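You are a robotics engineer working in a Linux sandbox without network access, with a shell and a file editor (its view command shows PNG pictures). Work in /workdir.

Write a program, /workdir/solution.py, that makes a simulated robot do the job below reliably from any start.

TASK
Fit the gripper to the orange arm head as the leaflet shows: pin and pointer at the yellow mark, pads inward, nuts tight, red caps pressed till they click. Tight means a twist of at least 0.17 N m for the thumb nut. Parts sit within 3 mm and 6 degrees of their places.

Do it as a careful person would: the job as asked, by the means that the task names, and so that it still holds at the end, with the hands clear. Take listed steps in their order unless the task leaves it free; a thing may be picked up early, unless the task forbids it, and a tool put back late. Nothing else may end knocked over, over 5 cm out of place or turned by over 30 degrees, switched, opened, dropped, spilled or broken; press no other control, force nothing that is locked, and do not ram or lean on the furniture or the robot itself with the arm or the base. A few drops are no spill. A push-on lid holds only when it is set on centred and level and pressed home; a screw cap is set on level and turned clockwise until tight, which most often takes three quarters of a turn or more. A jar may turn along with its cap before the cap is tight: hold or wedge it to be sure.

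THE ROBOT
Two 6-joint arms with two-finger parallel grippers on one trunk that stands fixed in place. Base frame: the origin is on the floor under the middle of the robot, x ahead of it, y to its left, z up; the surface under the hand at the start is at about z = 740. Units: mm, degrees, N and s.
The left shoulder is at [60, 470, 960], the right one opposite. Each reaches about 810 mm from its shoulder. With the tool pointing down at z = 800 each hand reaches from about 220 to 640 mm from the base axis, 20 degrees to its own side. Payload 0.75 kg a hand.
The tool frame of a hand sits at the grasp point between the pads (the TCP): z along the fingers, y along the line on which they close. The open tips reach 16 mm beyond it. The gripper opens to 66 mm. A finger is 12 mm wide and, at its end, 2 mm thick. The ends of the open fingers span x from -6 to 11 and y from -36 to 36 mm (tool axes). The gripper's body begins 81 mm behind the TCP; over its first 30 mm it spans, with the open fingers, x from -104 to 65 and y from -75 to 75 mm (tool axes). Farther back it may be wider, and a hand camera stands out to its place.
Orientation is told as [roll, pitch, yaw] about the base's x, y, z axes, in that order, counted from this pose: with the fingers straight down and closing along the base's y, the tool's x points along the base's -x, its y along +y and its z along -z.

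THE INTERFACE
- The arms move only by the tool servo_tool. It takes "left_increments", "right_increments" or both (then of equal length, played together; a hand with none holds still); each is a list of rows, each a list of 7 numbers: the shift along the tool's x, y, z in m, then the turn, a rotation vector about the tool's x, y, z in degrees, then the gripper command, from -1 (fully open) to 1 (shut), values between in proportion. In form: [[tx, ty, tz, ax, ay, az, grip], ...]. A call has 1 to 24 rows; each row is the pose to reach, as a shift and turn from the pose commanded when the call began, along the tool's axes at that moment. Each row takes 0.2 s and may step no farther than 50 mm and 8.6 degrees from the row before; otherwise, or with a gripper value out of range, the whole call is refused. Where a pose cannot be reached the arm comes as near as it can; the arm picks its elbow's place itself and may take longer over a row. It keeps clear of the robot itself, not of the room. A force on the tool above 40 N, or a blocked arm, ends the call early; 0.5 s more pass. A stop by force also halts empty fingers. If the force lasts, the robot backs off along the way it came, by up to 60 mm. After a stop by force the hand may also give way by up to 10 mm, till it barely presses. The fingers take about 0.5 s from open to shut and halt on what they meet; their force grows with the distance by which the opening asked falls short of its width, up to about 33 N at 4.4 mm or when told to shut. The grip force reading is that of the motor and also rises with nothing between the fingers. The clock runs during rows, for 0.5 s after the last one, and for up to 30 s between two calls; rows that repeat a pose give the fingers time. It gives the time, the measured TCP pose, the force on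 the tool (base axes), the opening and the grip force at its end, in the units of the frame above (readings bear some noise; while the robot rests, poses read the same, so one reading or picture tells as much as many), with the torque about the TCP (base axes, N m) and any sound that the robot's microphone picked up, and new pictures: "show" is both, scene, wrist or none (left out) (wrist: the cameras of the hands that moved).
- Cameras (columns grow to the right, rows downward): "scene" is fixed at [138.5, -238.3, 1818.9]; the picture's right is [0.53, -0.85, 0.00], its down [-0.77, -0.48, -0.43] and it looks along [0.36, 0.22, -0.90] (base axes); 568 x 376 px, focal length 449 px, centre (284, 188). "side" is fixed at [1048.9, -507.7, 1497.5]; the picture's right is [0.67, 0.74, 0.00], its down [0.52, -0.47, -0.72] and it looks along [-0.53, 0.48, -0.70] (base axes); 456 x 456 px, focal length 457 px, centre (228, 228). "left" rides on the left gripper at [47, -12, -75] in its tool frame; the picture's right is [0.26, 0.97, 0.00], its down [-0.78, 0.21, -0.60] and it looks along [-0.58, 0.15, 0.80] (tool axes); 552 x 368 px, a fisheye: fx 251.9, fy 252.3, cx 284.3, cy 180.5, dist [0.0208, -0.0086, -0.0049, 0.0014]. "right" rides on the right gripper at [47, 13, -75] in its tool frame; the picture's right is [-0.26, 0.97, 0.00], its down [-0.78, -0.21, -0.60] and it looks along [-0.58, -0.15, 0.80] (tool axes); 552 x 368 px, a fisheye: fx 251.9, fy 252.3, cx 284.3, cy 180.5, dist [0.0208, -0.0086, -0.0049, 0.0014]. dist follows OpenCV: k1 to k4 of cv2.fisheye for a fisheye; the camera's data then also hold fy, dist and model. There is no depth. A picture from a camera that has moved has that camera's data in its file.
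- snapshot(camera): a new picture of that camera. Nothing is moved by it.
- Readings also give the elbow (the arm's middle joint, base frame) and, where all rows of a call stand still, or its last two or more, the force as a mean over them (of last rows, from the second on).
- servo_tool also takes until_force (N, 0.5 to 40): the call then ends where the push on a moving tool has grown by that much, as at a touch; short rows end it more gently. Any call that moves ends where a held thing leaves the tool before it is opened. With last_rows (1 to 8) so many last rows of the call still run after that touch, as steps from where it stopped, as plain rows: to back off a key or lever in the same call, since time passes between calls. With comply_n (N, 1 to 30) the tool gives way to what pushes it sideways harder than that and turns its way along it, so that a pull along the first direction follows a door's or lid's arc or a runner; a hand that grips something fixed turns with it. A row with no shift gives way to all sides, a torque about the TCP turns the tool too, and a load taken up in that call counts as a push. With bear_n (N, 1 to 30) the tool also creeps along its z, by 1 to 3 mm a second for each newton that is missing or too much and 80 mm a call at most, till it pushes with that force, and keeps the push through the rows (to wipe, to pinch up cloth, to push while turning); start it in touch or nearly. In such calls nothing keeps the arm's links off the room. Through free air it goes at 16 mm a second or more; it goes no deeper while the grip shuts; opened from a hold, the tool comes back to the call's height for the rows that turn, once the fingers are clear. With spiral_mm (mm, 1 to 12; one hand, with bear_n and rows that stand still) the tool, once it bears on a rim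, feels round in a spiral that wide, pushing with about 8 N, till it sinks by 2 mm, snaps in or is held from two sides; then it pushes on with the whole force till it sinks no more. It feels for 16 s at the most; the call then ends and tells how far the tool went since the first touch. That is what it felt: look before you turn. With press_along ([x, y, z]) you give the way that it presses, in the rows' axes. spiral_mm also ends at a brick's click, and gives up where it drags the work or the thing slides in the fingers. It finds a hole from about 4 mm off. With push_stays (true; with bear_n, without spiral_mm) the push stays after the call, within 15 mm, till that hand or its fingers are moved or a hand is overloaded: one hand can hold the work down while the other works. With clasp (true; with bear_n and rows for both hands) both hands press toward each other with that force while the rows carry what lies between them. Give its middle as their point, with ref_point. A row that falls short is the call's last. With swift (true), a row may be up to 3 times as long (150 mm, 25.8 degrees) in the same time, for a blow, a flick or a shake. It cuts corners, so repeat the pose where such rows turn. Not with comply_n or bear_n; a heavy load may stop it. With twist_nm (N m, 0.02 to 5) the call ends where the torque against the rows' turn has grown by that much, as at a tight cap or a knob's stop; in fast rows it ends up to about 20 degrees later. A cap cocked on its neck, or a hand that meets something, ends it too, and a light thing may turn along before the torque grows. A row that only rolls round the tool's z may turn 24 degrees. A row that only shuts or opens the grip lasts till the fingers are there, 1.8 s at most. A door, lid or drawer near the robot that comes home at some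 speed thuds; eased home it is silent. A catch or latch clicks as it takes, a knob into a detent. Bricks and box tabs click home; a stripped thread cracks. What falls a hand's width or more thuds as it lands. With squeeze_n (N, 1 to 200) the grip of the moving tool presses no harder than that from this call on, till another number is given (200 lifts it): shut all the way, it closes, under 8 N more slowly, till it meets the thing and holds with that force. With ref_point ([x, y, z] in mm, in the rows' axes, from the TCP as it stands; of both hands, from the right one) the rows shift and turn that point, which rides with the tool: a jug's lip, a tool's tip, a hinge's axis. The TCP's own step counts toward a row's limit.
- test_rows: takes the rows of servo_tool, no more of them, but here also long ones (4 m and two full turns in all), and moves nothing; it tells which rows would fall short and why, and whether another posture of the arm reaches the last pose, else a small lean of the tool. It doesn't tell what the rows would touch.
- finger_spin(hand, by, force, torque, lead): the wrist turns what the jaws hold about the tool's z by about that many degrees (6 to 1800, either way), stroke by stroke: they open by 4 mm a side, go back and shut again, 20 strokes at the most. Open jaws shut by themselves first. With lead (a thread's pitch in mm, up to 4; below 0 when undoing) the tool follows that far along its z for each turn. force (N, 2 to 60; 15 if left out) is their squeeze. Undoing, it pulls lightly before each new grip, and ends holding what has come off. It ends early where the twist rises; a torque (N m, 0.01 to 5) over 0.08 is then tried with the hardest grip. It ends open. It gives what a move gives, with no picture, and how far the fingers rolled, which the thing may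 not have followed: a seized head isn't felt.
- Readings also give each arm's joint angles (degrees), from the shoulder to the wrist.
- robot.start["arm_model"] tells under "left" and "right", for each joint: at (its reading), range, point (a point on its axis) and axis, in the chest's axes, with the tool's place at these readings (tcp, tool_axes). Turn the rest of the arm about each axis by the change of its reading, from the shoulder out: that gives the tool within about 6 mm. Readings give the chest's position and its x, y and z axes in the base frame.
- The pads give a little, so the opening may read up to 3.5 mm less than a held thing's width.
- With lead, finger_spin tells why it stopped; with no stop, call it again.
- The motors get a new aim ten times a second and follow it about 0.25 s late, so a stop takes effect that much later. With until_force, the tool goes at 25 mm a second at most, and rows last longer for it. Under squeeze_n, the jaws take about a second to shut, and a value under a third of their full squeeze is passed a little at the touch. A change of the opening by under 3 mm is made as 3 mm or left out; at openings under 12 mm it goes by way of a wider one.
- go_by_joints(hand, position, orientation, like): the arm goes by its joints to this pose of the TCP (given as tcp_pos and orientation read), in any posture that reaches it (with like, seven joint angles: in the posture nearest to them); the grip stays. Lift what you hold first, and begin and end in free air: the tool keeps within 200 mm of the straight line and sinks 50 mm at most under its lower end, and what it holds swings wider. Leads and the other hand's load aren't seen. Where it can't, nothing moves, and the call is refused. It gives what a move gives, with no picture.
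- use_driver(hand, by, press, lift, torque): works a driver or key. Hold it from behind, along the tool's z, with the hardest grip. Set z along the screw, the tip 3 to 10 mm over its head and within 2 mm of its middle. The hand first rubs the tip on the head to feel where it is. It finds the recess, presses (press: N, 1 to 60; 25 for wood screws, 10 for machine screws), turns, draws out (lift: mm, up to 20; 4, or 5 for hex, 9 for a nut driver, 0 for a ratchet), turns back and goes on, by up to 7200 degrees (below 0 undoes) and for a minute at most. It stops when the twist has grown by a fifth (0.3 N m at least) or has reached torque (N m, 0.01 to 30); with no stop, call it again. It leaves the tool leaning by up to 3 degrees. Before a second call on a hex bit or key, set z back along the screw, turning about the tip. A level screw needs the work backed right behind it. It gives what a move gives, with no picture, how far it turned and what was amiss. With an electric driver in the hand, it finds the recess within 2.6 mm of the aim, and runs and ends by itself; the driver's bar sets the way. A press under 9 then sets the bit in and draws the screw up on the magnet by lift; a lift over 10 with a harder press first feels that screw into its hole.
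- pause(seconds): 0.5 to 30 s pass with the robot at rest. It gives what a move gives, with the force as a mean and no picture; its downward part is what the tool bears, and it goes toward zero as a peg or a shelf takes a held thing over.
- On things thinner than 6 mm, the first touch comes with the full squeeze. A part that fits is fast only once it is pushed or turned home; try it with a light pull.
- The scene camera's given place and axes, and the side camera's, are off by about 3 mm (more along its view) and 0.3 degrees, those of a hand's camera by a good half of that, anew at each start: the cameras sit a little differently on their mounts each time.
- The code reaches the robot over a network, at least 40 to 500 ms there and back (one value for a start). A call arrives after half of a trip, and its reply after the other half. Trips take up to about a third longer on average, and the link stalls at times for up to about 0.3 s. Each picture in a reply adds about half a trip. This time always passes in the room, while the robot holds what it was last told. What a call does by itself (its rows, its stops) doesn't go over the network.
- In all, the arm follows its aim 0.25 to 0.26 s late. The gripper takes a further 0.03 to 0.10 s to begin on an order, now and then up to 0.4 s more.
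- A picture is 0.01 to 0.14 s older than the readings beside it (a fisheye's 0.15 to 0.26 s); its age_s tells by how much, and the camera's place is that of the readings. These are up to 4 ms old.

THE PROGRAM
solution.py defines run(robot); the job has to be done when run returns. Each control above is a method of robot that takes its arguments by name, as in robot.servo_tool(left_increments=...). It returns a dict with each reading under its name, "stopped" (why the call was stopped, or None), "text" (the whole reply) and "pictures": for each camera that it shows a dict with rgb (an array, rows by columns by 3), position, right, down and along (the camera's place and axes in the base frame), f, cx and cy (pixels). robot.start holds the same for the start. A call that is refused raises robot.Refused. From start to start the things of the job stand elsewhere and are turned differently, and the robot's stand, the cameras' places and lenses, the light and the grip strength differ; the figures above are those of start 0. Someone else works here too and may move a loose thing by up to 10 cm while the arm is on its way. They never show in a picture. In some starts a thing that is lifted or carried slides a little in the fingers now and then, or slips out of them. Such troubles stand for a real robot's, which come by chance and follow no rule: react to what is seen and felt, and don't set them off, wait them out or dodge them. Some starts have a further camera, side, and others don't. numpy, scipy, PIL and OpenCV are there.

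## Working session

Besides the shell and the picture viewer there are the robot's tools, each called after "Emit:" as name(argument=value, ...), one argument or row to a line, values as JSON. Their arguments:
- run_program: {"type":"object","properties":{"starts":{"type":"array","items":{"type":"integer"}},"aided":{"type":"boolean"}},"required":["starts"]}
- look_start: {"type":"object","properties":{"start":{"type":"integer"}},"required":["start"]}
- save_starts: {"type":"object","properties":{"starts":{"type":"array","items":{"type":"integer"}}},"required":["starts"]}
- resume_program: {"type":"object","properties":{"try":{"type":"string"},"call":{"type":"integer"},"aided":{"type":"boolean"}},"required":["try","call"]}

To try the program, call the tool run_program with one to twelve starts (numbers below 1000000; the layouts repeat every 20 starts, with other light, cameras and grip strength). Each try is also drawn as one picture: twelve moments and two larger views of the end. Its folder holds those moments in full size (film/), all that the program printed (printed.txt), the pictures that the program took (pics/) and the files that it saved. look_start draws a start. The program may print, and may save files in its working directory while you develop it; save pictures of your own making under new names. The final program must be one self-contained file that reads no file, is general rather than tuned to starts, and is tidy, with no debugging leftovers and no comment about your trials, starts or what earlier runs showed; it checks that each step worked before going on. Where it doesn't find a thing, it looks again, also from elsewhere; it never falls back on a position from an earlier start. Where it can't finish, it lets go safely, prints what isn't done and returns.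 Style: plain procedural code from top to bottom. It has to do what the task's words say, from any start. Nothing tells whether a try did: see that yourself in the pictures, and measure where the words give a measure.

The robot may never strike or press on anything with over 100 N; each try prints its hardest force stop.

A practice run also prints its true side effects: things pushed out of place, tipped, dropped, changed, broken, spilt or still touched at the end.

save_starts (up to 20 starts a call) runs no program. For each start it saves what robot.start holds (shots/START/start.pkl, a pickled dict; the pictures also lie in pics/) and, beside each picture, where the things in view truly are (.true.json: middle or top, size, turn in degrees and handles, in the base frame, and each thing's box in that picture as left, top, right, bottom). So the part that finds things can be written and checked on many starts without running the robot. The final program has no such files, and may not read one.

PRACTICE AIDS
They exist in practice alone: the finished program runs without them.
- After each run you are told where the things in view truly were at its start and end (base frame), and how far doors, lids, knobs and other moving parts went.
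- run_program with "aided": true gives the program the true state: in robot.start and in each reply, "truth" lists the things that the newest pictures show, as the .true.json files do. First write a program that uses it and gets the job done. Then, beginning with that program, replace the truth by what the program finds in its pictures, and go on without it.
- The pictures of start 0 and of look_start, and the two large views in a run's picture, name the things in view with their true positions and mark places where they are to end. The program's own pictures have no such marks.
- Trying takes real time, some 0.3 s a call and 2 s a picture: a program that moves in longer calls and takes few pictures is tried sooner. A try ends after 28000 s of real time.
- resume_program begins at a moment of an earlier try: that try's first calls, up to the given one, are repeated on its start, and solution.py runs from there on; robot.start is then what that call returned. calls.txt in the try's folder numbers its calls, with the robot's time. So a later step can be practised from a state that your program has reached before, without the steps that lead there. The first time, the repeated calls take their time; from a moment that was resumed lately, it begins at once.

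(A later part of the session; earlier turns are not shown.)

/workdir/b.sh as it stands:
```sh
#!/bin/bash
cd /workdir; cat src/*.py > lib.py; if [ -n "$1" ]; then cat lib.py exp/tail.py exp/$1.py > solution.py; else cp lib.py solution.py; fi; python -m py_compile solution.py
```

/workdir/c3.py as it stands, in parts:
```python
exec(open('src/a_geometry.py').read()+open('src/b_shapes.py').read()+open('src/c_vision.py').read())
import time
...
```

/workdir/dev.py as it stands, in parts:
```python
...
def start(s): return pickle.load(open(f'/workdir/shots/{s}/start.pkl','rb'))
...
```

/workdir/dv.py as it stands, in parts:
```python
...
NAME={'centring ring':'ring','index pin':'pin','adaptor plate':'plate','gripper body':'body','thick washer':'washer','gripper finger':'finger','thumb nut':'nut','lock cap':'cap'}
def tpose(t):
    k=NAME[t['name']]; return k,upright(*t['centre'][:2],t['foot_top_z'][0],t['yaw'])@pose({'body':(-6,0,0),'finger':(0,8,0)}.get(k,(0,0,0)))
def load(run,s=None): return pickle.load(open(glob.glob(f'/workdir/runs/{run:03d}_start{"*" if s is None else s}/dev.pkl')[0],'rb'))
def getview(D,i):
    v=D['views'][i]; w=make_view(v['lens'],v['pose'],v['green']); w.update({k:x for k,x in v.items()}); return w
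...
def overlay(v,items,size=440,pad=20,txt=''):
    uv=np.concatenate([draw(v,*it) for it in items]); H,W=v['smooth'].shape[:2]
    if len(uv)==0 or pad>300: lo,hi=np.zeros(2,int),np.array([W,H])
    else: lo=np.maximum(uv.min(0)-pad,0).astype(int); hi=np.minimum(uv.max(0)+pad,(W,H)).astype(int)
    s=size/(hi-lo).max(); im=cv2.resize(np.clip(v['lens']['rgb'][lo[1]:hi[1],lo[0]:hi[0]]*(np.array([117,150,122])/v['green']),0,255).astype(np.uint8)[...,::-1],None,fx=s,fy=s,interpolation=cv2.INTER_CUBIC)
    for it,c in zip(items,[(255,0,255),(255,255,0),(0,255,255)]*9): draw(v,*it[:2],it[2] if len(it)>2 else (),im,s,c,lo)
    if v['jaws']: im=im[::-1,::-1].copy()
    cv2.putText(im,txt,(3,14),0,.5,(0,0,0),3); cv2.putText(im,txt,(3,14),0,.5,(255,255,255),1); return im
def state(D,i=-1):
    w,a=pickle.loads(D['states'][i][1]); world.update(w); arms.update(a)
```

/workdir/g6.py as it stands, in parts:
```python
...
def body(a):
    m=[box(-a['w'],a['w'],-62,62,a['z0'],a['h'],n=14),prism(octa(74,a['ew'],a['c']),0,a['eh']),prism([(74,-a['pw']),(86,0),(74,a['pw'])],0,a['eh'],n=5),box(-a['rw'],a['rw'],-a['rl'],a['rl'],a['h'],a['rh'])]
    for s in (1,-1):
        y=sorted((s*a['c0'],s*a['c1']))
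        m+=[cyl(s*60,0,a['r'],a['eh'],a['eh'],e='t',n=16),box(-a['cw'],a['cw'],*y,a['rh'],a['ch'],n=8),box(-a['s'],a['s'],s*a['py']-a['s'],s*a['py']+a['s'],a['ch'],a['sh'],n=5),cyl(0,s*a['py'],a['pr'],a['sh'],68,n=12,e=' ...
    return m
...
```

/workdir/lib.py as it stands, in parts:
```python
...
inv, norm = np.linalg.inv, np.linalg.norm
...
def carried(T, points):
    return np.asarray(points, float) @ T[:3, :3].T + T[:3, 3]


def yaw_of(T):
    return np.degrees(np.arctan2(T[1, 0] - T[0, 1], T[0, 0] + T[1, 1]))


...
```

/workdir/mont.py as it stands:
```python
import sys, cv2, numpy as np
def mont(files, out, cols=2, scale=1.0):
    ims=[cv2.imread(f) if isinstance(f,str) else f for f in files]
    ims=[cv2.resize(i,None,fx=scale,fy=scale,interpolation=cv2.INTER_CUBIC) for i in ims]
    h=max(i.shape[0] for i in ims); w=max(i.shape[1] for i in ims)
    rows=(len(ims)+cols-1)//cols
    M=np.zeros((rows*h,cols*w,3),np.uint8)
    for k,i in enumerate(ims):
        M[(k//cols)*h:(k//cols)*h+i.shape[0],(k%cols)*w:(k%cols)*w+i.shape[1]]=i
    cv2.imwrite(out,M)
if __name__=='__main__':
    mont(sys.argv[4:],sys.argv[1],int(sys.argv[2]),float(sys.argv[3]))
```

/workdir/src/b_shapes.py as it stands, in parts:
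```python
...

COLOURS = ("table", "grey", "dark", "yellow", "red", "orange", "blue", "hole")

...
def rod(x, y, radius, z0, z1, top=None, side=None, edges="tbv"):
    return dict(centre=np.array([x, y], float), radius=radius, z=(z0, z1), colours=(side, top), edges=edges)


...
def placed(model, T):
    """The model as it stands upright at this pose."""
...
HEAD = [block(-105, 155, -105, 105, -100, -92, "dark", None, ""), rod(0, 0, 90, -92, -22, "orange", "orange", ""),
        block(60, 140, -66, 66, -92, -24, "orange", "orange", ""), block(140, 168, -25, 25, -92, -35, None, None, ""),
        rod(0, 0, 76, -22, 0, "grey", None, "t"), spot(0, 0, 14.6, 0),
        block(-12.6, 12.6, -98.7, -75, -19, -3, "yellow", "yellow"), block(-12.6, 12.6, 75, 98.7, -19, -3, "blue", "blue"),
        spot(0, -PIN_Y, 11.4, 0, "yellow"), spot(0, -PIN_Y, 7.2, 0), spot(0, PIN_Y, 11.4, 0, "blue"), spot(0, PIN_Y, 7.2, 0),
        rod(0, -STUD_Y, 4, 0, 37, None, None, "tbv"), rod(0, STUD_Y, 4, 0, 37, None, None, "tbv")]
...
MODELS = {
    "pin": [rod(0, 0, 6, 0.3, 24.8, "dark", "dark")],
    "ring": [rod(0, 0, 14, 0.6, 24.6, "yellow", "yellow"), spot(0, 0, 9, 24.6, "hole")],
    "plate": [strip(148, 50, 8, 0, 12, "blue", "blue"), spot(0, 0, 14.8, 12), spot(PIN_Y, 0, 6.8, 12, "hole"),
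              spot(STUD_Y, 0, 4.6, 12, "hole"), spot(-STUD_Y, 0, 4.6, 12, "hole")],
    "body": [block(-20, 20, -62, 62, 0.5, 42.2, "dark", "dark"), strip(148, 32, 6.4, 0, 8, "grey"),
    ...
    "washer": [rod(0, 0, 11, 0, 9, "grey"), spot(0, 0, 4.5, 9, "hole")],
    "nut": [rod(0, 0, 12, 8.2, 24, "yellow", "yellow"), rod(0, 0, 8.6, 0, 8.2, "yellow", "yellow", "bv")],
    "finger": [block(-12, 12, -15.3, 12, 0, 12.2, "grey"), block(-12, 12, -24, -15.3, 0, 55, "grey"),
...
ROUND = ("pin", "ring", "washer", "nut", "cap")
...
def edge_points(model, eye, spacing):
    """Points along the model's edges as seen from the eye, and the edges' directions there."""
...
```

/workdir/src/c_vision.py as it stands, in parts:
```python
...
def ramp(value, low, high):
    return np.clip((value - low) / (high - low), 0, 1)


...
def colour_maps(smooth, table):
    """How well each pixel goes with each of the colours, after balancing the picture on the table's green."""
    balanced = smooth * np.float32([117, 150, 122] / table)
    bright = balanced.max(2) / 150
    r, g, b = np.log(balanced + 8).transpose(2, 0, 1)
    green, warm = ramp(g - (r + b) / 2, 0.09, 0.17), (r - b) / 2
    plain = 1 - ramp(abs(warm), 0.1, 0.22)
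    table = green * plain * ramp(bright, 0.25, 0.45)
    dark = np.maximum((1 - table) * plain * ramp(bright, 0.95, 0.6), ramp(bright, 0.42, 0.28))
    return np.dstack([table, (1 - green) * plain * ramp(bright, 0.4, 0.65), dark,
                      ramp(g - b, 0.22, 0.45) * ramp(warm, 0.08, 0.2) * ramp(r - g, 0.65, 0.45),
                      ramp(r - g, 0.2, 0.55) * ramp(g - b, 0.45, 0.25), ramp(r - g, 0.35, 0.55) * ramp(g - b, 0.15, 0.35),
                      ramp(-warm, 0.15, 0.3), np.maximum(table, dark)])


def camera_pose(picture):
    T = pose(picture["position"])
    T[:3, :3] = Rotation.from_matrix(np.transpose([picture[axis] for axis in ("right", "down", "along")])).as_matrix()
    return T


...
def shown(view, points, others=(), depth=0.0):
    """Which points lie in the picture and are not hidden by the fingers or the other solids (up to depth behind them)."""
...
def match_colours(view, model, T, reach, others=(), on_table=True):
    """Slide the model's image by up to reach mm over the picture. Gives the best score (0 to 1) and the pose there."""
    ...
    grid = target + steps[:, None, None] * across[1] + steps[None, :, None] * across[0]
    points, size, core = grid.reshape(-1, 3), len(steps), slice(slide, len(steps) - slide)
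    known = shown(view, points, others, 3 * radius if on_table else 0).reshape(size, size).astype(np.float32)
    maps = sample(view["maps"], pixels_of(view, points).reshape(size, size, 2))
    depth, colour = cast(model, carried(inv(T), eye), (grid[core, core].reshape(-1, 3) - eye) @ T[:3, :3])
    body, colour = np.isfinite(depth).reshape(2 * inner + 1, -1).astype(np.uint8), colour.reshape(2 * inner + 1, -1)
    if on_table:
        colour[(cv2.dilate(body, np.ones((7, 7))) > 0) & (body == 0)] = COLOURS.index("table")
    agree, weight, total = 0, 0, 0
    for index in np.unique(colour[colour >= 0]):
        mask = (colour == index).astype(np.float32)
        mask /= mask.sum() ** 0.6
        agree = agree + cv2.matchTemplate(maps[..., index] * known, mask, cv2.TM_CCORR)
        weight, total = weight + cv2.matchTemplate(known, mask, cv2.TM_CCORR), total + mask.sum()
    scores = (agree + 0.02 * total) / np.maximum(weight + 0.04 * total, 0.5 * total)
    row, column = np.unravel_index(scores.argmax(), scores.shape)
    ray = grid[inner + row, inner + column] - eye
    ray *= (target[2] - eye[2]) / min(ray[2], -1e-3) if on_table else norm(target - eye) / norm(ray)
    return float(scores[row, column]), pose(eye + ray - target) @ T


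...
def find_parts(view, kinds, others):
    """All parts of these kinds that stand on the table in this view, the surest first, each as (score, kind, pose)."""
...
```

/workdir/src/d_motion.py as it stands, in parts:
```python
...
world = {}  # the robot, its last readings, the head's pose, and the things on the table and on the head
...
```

View /workdir/view/a.png

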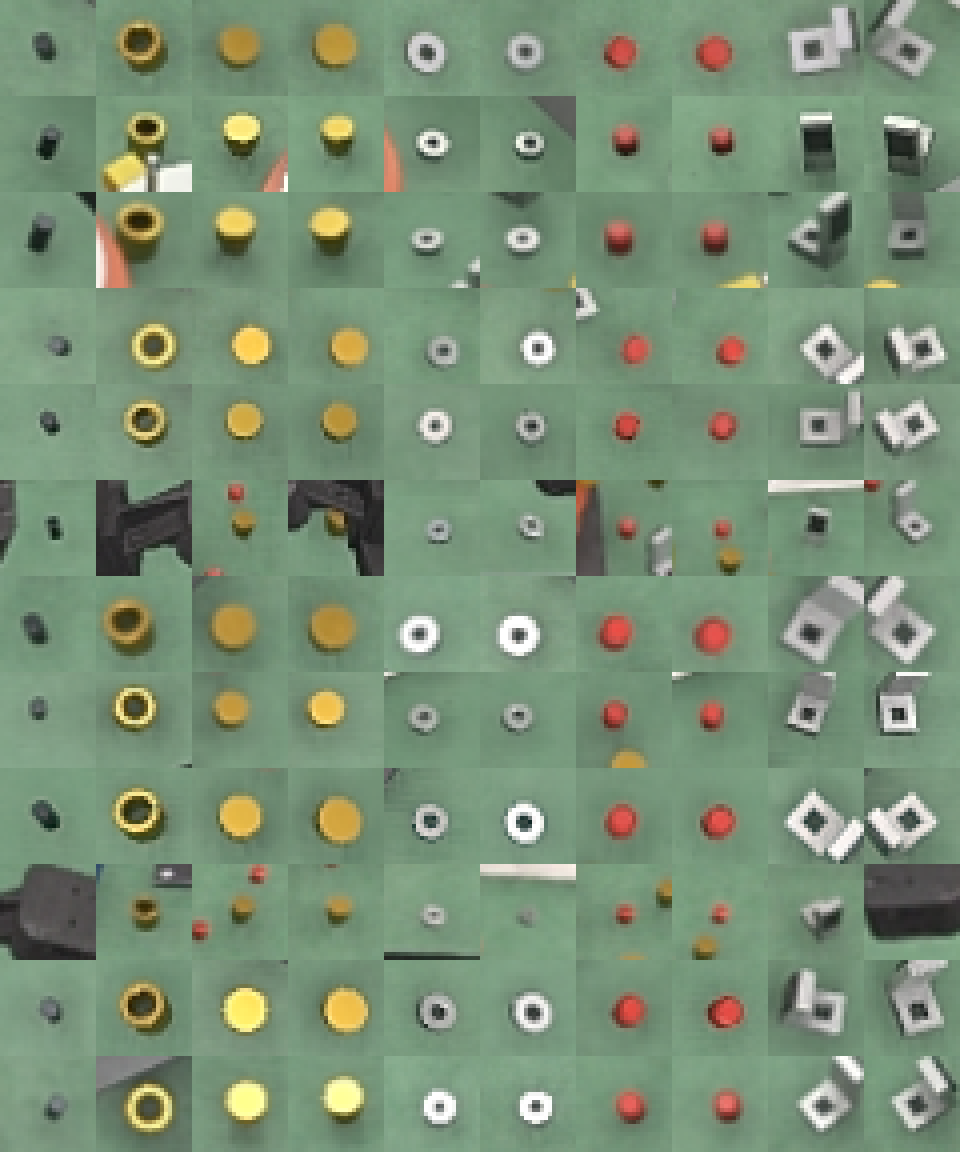

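```bash
cd /workdir; cat > v2.py <<'EOF'
from dv import *
O=[]
for r,s,i in [(8,22,0),(8,28,0),(7,3,0),(7,10,0),(8,22,12),(8,22,13),(8,22,14),(8,22,15)]:
    D=load(r,s); v=getview(D,i); O.append(cv2.resize(v['lens']['rgb'][...,::-1],None,fx=500/v['lens']['rgb'].shape[1],fy=500/v['lens']['rgb'].shape[1])); print(s,v['pose'][:3,3],v['lens']['f'],v['lens']['rgb'].shape)
mont(O,'view/a.png',2)
from dev import start
for s in range(20):
    p=start(s)['pictures']; print(s,np.round(p['scene']['position']),round(p['scene']['f']),p['scene']['rgb'].shape[:2], np.round(p['side']['position']) if 'side' in p else None)
EOF
python v2.py
```

```text
22 [-122.     1.1 1516.3] 224.6 (376, 568, 3)
28 [-141.5    3.  1488.5] 219.5 (376, 568, 3)
3 [ 985.5  700.1 1911.3] 516.5 (376, 568, 3)
10 [ 820.3  528.4 1587.4] 444.4 (376, 568, 3)
22 [283.09 319.99 989.77] 251.9 (368, 552, 3)
22 [484.56 311.29 943.19] 251.9 (368, 552, 3)
22 [ 280.76 -318.87  991.62] 251.9 (368, 552, 3)
22 [ 475.72 -307.74  940.29] 251.9 (368, 552, 3)
0 [ 138. -238. 1819.] 449 (376, 568) [1049. -508. 1498.]
1 [ 290. -133. 1875.] 423 (376, 568) [1058. -148. 1637.]
2 [ 516.  -17. 1934.] 382 (376, 568) [  91.  664. 1587.]
3 [ 986.  700. 1911.] 516 (376, 568) [ 193.    5. 1938.]
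4 [ 100. -115. 1864.] 474 (376, 568) [ 751. -618. 1603.]
5 [ 218.   68. 1890.] 429 (376, 568) [ 879. -560. 1529.]
6 [  68. -353. 2209.] 516 (376, 568) [ 948. -304. 1726.]
7 [  87.  -51. 1891.] 459 (376, 568) [ 926. -712. 1498.]
8 [ 271. -135. 1890.] 476 (376, 568) [ 265.  676. 1549.]
9 [ 501.    2. 1881.] 516 (376, 568) [ -89. -556. 1988.]
10 [ 820.  528. 1587.] 444 (376, 568) [  35. -657. 1533.]
11 [ 701.  -40. 2203.] 516 (376, 568) [ 346. -562. 1591.]
12 [ 124.  -57. 1912.] 506 (376, 568) [ 906. -617. 1506.]
13 [ 294. -187. 1893.] 419 (376, 568) [ 119. -747. 1530.]
14 [ 201. -280. 1862.] 419 (376, 568) [ 990. -349. 1655.]
15 [ 678.  113. 1838.] 418 (376, 568) [ 141. -696. 1419.]
16 [ 140.  176. 1890.] 411 (376, 568) [ 871. -506. 1506.]
17 [ 105.  109. 2206.] 516 (376, 568) [ 948.  552. 1530.]
18 [ 127.   28. 1884.] 440 (376, 568) [-107. -685. 2024.]
19 [ 161.  218. 1813.] 428 (376, 568) [ 582. -658. 1578.]
```

View /workdir/view/a.png

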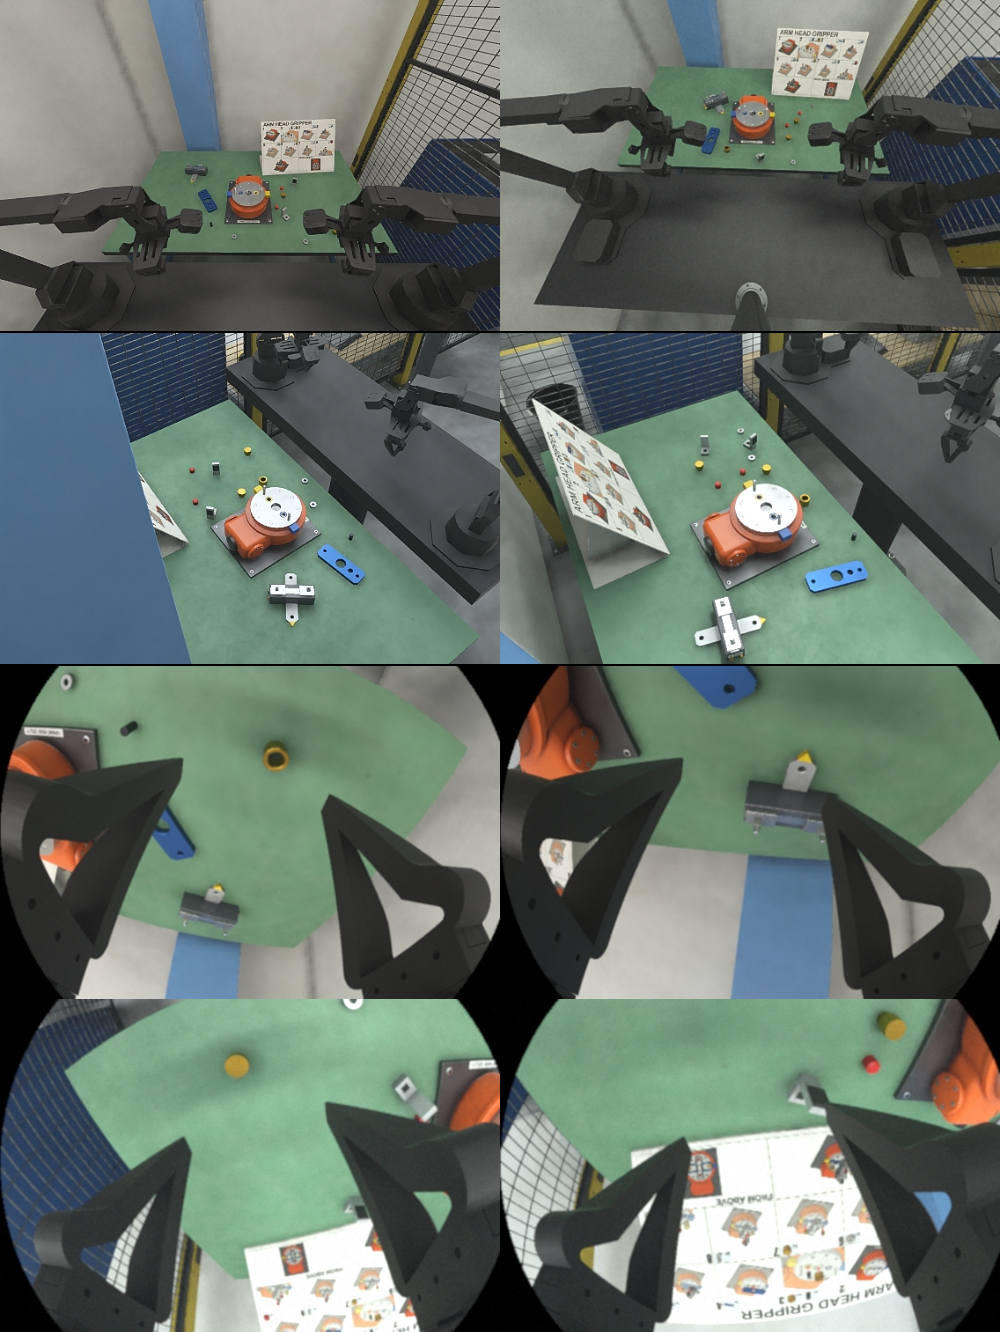

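```bash
cd /workdir; python - <<'EOF'
import re
s=open('src/b_shapes.py').read()
s=s.replace('"blue", "hole")','"blue", "hole", "gold")')
s=s.replace('''"nut": [rod(0, 0, 12, 8.2, 24, "yellow", "yellow"), rod(0, 0, 8.6, 0, 8.2, "yellow", "yellow", "bv")],''','''"nut": [rod(0, 0, 12, 8.2, 24, "gold", "yellow"), rod(0, 0, 8.6, 0, 8.2, None, None, "bv")],''')
open('src/b_shapes.py','w').write(s)
s=open('src/c_vision.py').read()
old=s[s.index("    return np.dstack([table,"):s.index("def camera_pose")]
new='''    yellow = ramp(g - b, 0.22, 0.45) * ramp(warm, 0.08, 0.2) * ramp(r - g, 0.65, 0.45)
    return np.dstack([table, (1 - green) * plain * ramp(bright, 0.4, 0.65), dark, yellow,
                      ramp(r - g, 0.2, 0.55) * ramp(g - b, 0.45, 0.25), ramp(r - g, 0.35, 0.55) * ramp(g - b, 0.15, 0.35),
                      ramp(-warm, 0.15, 0.3), np.maximum.reduce([table, dark, ramp(bright, 0.85, 0.6)]),
                      yellow * ramp(bright, 0.6, 0.85)])


'''
s=s.replace(old,new)
old=s[s.index("    agree, weight, total = 0, 0, 0"):s.index("    row, column = np.unravel_index")]
new='''    misfit, weight, total = 0, 0, 0
    for index in np.unique(colour[colour >= 0]):
        mask = (colour == index).astype(np.float32)
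        agree = cv2.matchTemplate(maps[..., index] * known, mask / mask.sum(), cv2.TM_CCORR)
        share, say = cv2.matchTemplate(known, mask / mask.sum(), cv2.TM_CCORR), mask.sum() ** 0.4
        misfit = misfit + say * share * np.log(0.04 + 0.96 * np.clip(agree / (share + 1e-3), 0, 1))
        weight, total = weight + say * share, total + say
    inside = cv2.matchTemplate(known, body.astype(np.float32) / body.sum(), cv2.TM_CCORR)
    scores = np.exp(misfit / (weight + 1e-3 * total)) * np.clip(0.85 + 0.15 * inside, 0, 1) * ramp(inside, 0.05, 0.45)
'''
s=s.replace(old,new)
open('src/c_vision.py','w').write(s)
EOF
./b.sh; cat > v3.py <<'EOF'
from dv import *
import collections
S=collections.defaultdict(list); FP=[]; MISS=[]; t0=time.time(); n=0
for s in (21,22,24,26,27,28,29):
    D=load(8,s); state(D); tr={}
    for c in D['calls']:
        for t in c[2].get('truth') or []:
            if t['name'] in NAME: tr[(t['name'],round(t['centre'][0]/9),round(t['centre'][1]/9))]=tpose(t)
    tr=list(tr.values()); head=placed(HEAD,world['head'])
    for i in range(12,16):
        v=getview(D,i); found=find_parts(v,MODELS,head); n+=1; used=set()
        for sc,k,T in found:
            j=min(range(len(tr)),key=lambda j:norm(tr[j][1][:2,3]-T[:2,3])); e=norm(tr[j][1][:2,3]-T[:2,3]); dy=(yaw_of(T)-yaw_of(tr[j][1])+180)%360-180 if k not in ROUND else 0
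            d=norm(T[:3,3]-v['pose'][:3,3])
            if e<25 and tr[j][0]==k and abs(dy)<25: S[k].append((sc,e,abs(dy))); used.add(j)
            else: FP.append((s,i,k,round(sc,2),T[:2,3].round(),tr[j][0],round(e),round(dy),round(d)))
        for j,(k,T) in enumerate(tr):
            P=carried(T,edge_points(MODELS[k],np.array([1.,0,0]),5)[0]); vis=shown(v,P,head).mean(); d=norm(T[:3,3]-v['pose'][:3,3])
            if j not in used and vis>.8 and d<520: MISS.append((s,i,k,round(vis,2),round(d),round(match_colours(v,MODELS[k],T,12,head)[0],2)))
for k,a in S.items(): a=np.array(a); print(k,len(a),'score',np.percentile(a[:,0],[0,20,50]),'err',np.percentile(a[:,1],[50,100]),'yaw',a[:,2].max().round())
print('FP',*FP,sep='\n'); print('MISS',*MISS,sep='\n'); print((time.time()-t0)/n)
EOF
python v3.py
```

```text
Traceback (most recent call last):
  File "/workdir/v3.py", line 11, in <module>
    v=getview(D,i); found=find_parts(v,MODELS,head); n+=1; used=set()
                          ~~~~~~~~~~^^^^^^^^^^^^^^^
  File "<string>", line 509, in find_parts
  File "<string>", line 491, in match_part
  File "<string>", line 491, in <genexpr>
  File "<string>", line 381, in match_colours
cv2.error: OpenCV(4.12.0) /io/opencv/modules/imgproc/src/templmatch.cpp:1168: error: (-215:Assertion failed) (depth == CV_8U || depth == CV_32F) && type == _templ.type() && _img.dims() <= 2 in function 'matchTemplate'
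```

```bash
cd /workdir; sed -i 's|body.astype(np.float32) / body.sum()|np.float32(body / body.sum())|' src/c_vision.py; ./b.sh; python v3.py
```

```text
body 12 score [0.82 0.84 0.89] err [ 5.05 12.19] yaw 9.0
ring 6 score [0.87 0.88 0.91] err [4.21 8.1 ] yaw 0.0
pin 7 score [0.73 0.75 0.8 ] err [2.98 6.77] yaw 0.0
washer 11 score [0.8  0.86 0.89] err [4.42 9.73] yaw 0.0
finger 14 score [0.69 0.75 0.85] err [ 4.05 20.84] yaw 21.0
nut 10 score [0.83 0.93 0.94] err [3.53 9.46] yaw 0.0
plate 5 score [0.86 0.86 0.87] err [5.44 6.93] yaw 3.0
cap 10 score [0.69 0.74 0.77] err [ 4.84 10.68] yaw 0.0
FP
(21, 12, 'finger', 0.72, array([708., 200.]), 'body', 87, 71, 504)
(21, 12, 'pin', 0.75, array([746., 145.]), 'body', 154, 0, 551)
(21, 12, 'finger', 0.69, array([677., 320.]), 'body', 60, 83, 463)
(21, 12, 'plate', 0.59, array([440., 237.]), 'plate', 25, -179, 303)
(21, 12, 'washer', 0.57, array([747., 305.]), 'body', 104, 0, 524)
(21, 13, 'finger', 0.77, array([626., 122.]), 'body', 145, 63, 309)
(21, 14, 'finger', 0.87, array([ 321., -132.]), 'finger', 2, -31, 316)
(21, 14, 'finger', 0.84, array([ 575., -295.]), 'finger', 22, 48, 389)
(21, 14, 'finger', 0.67, array([ 679., -412.]), 'finger', 154, 50, 482)
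(21, 14, 'finger', 0.63, array([ 788., -481.]), 'finger', 276, 68, 591)
(21, 14, 'pin', 0.57, array([ 571., -219.]), 'washer', 25, 0, 398)
(21, 15, 'finger', 0.8, array([626., -86.]), 'cap', 101, -119, 336)
(21, 15, 'finger', 0.7, array([ 602., -565.]), 'finger', 281, -170, 348)
(21, 15, 'body', 0.56, array([ 629., -615.]), 'finger', 334, -164, 396)
(21, 15, 'finger', 0.66, array([ 600., -224.]), 'washer', 7, 175, 252)
(21, 15, 'washer', 0.6, array([ 706., -436.]), 'finger', 189, 0, 330)
(22, 12, 'finger', 0.76, array([715., 374.]), 'body', 50, 99, 502)
(22, 12, 'finger', 0.65, array([757., 275.]), 'body', 59, -81, 537)
(22, 12, 'washer', 0.6, array([943., 450.]), 'body', 239, 0, 717)
(22, 12, 'washer', 0.59, array([872., 280.]), 'body', 145, 0, 641)
(22, 13, 'plate', 0.68, array([548., 238.]), 'plate', 25, 15, 225)
(22, 13, 'finger', 0.67, array([787., 282.]), 'body', 70, -113, 366)
(22, 13, 'pin', 0.67, array([652., 127.]), 'plate', 164, 0, 321)
(22, 13, 'washer', 0.56, array([857., 394.]), 'body', 137, 0, 432)
(22, 14, 'finger', 0.64, array([ 550., -530.]), 'nut', 270, 134, 425)
(22, 15, 'ring', 0.77, array([ 560., -139.]), 'nut', 19, 0, 275)
(22, 15, 'finger', 0.7, array([ 741., -479.]), 'finger', 263, -117, 374)
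(22, 15, 'washer', 0.73, array([653., -83.]), 'cap', 85, 0, 349)
(24, 13, 'finger', 0.66, array([624., 122.]), 'body', 114, 94, 309)
(24, 13, 'washer', 0.7, array([656., 120.]), 'body', 120, 0, 327)
(24, 14, 'finger', 0.62, array([ 588., -413.]), 'finger', 64, -27, 410)
(24, 14, 'washer', 0.62, array([ 680., -459.]), 'finger', 115, 0, 495)
(24, 15, 'finger', 0.74, array([623., -91.]), 'cap', 72, 130, 328)
(24, 15, 'finger', 0.6, array([ 681., -460.]), 'finger', 116, -75, 323)
(26, 12, 'plate', 0.87, array([459., 277.]), 'plate', 5, -178, 314)
(26, 12, 'finger', 0.68, array([719., 191.]), 'body', 105, 65, 525)
(26, 12, 'finger', 0.68, array([670., 306.]), 'body', 64, 73, 468)
(26, 12, 'finger', 0.62, array([551., 229.]), 'body', 87, -93, 383)
(26, 12, 'washer', 0.58, array([763., 170.]), 'body', 153, 0, 567)
(26, 12, 'washer', 0.56, array([727., 287.]), 'body', 99, 0, 517)
(26, 13, 'finger', 0.77, array([634., 119.]), 'body', 134, 59, 322)
(26, 14, 'finger', 0.62, array([ 638., -432.]), 'washer', 220, -54, 447)
(26, 14, 'finger', 0.62, array([ 661., -216.]), 'washer', 21, 50, 462)
(26, 14, 'washer', 0.59, array([ 357., -352.]), 'finger', 43, 0, 261)
(26, 15, 'finger', 0.69, array([ 669., -210.]), 'washer', 14, -130, 290)
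(26, 15, 'washer', 0.7, array([657., -81.]), 'cap', 76, 0, 349)
(26, 15, 'finger', 0.59, array([ 615., -539.]), 'washer', 311, 138, 333)
(27, 12, 'finger', 0.71, array([659., 280.]), 'body', 93, 117, 455)
(27, 12, 'finger', 0.65, array([559., 524.]), 'body', 267, 163, 427)
(27, 12, 'pin', 0.64, array([640., 298.]), 'body', 83, 0, 439)
(27, 12, 'finger', 0.59, array([351., 504.]), 'pin', 254, -110, 318)
(27, 13, 'body', 0.83, array([564., 264.]), 'body', 8, 177, 223)
(27, 13, 'finger', 0.62, array([723., 491.]), 'body', 280, -137, 363)
(27, 13, 'washer', 0.67, array([644.,  77.]), 'body', 196, 0, 349)
(27, 13, 'washer', 0.59, array([647., 272.]), 'body', 80, 0, 264)
(27, 14, 'pin', 0.74, array([ 622., -577.]), 'nut', 197, 0, 493)
(27, 14, 'finger', 0.61, array([ 387., -405.]), 'washer', 10, 27, 283)
(27, 15, 'washer', 0.68, array([ 656., -123.]), 'washer', 102, 0, 324)
(28, 12, 'finger', 0.66, array([719., 226.]), 'body', 76, -122, 511)
(28, 12, 'pin', 0.57, array([595., 259.]), 'body', 65, 0, 404)
(28, 12, 'washer', 0.55, array([638., 273.]), 'body', 57, 0, 437)
(28, 13, 'finger', 0.74, array([642., 124.]), 'body', 93, 42, 316)
(28, 14, 'finger', 0.63, array([ 604., -446.]), 'washer', 159, 53, 427)
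(28, 14, 'washer', 0.6, array([ 702., -496.]), 'washer', 210, 0, 520)
(28, 15, 'finger', 0.65, array([ 602., -571.]), 'washer', 281, 35, 352)
(28, 15, 'washer', 0.68, array([647., -79.]), 'cap', 152, 0, 346)
(29, 12, 'finger', 0.69, array([682., 320.]), 'body', 84, 95, 471)
(29, 12, 'finger', 0.64, array([687., 217.]), 'body', 88, 109, 486)
(29, 12, 'pin', 0.63, array([662., 329.]), 'body', 77, 0, 454)
(29, 13, 'finger', 0.72, array([654., 127.]), 'body', 145, -131, 326)
(29, 14, 'finger', 0.69, array([ 621., -198.]), 'finger', 24, -53, 437)
(29, 14, 'finger', 0.66, array([ 702., -353.]), 'cap', 104, 174, 490)
(29, 14, 'finger', 0.62, array([ 804., -475.]), 'cap', 259, -166, 601)
(29, 15, 'washer', 0.7, array([660., -76.]), 'cap', 72, 0, 358)
(29, 15, 'finger', 0.65, array([ 610., -558.]), 'washer', 213, 101, 353)
(29, 15, 'washer', 0.62, array([ 729., -376.]), 'cap', 139, 0, 331)
(29, 15, 'pin', 0.59, array([649., -95.]), 'cap', 50, 0, 341)
MISS
(21, 14, 'finger', np.float64(1.0), 405, 0.81)
(26, 14, 'washer', np.float64(1.0), 480, 0.62)
2.416217718805586
```

```bash
cd /workdir; cat > v4.py <<'EOF'
from dv import *
O=[]
for s,i in [(21,12),(21,13),(21,14),(21,15)]:
    D=load(8,s); state(D); head=placed(HEAD,world['head']); v=getview(D,i); f=find_parts(v,MODELS,head)
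    O.append(overlay(v,[(HEAD,world['head'])]+[(MODELS[k],T) for sc,k,T in f],760,400))
mont(O,'view/a.png',2)
EOF
python v4.py
```

```text
(no output)
```

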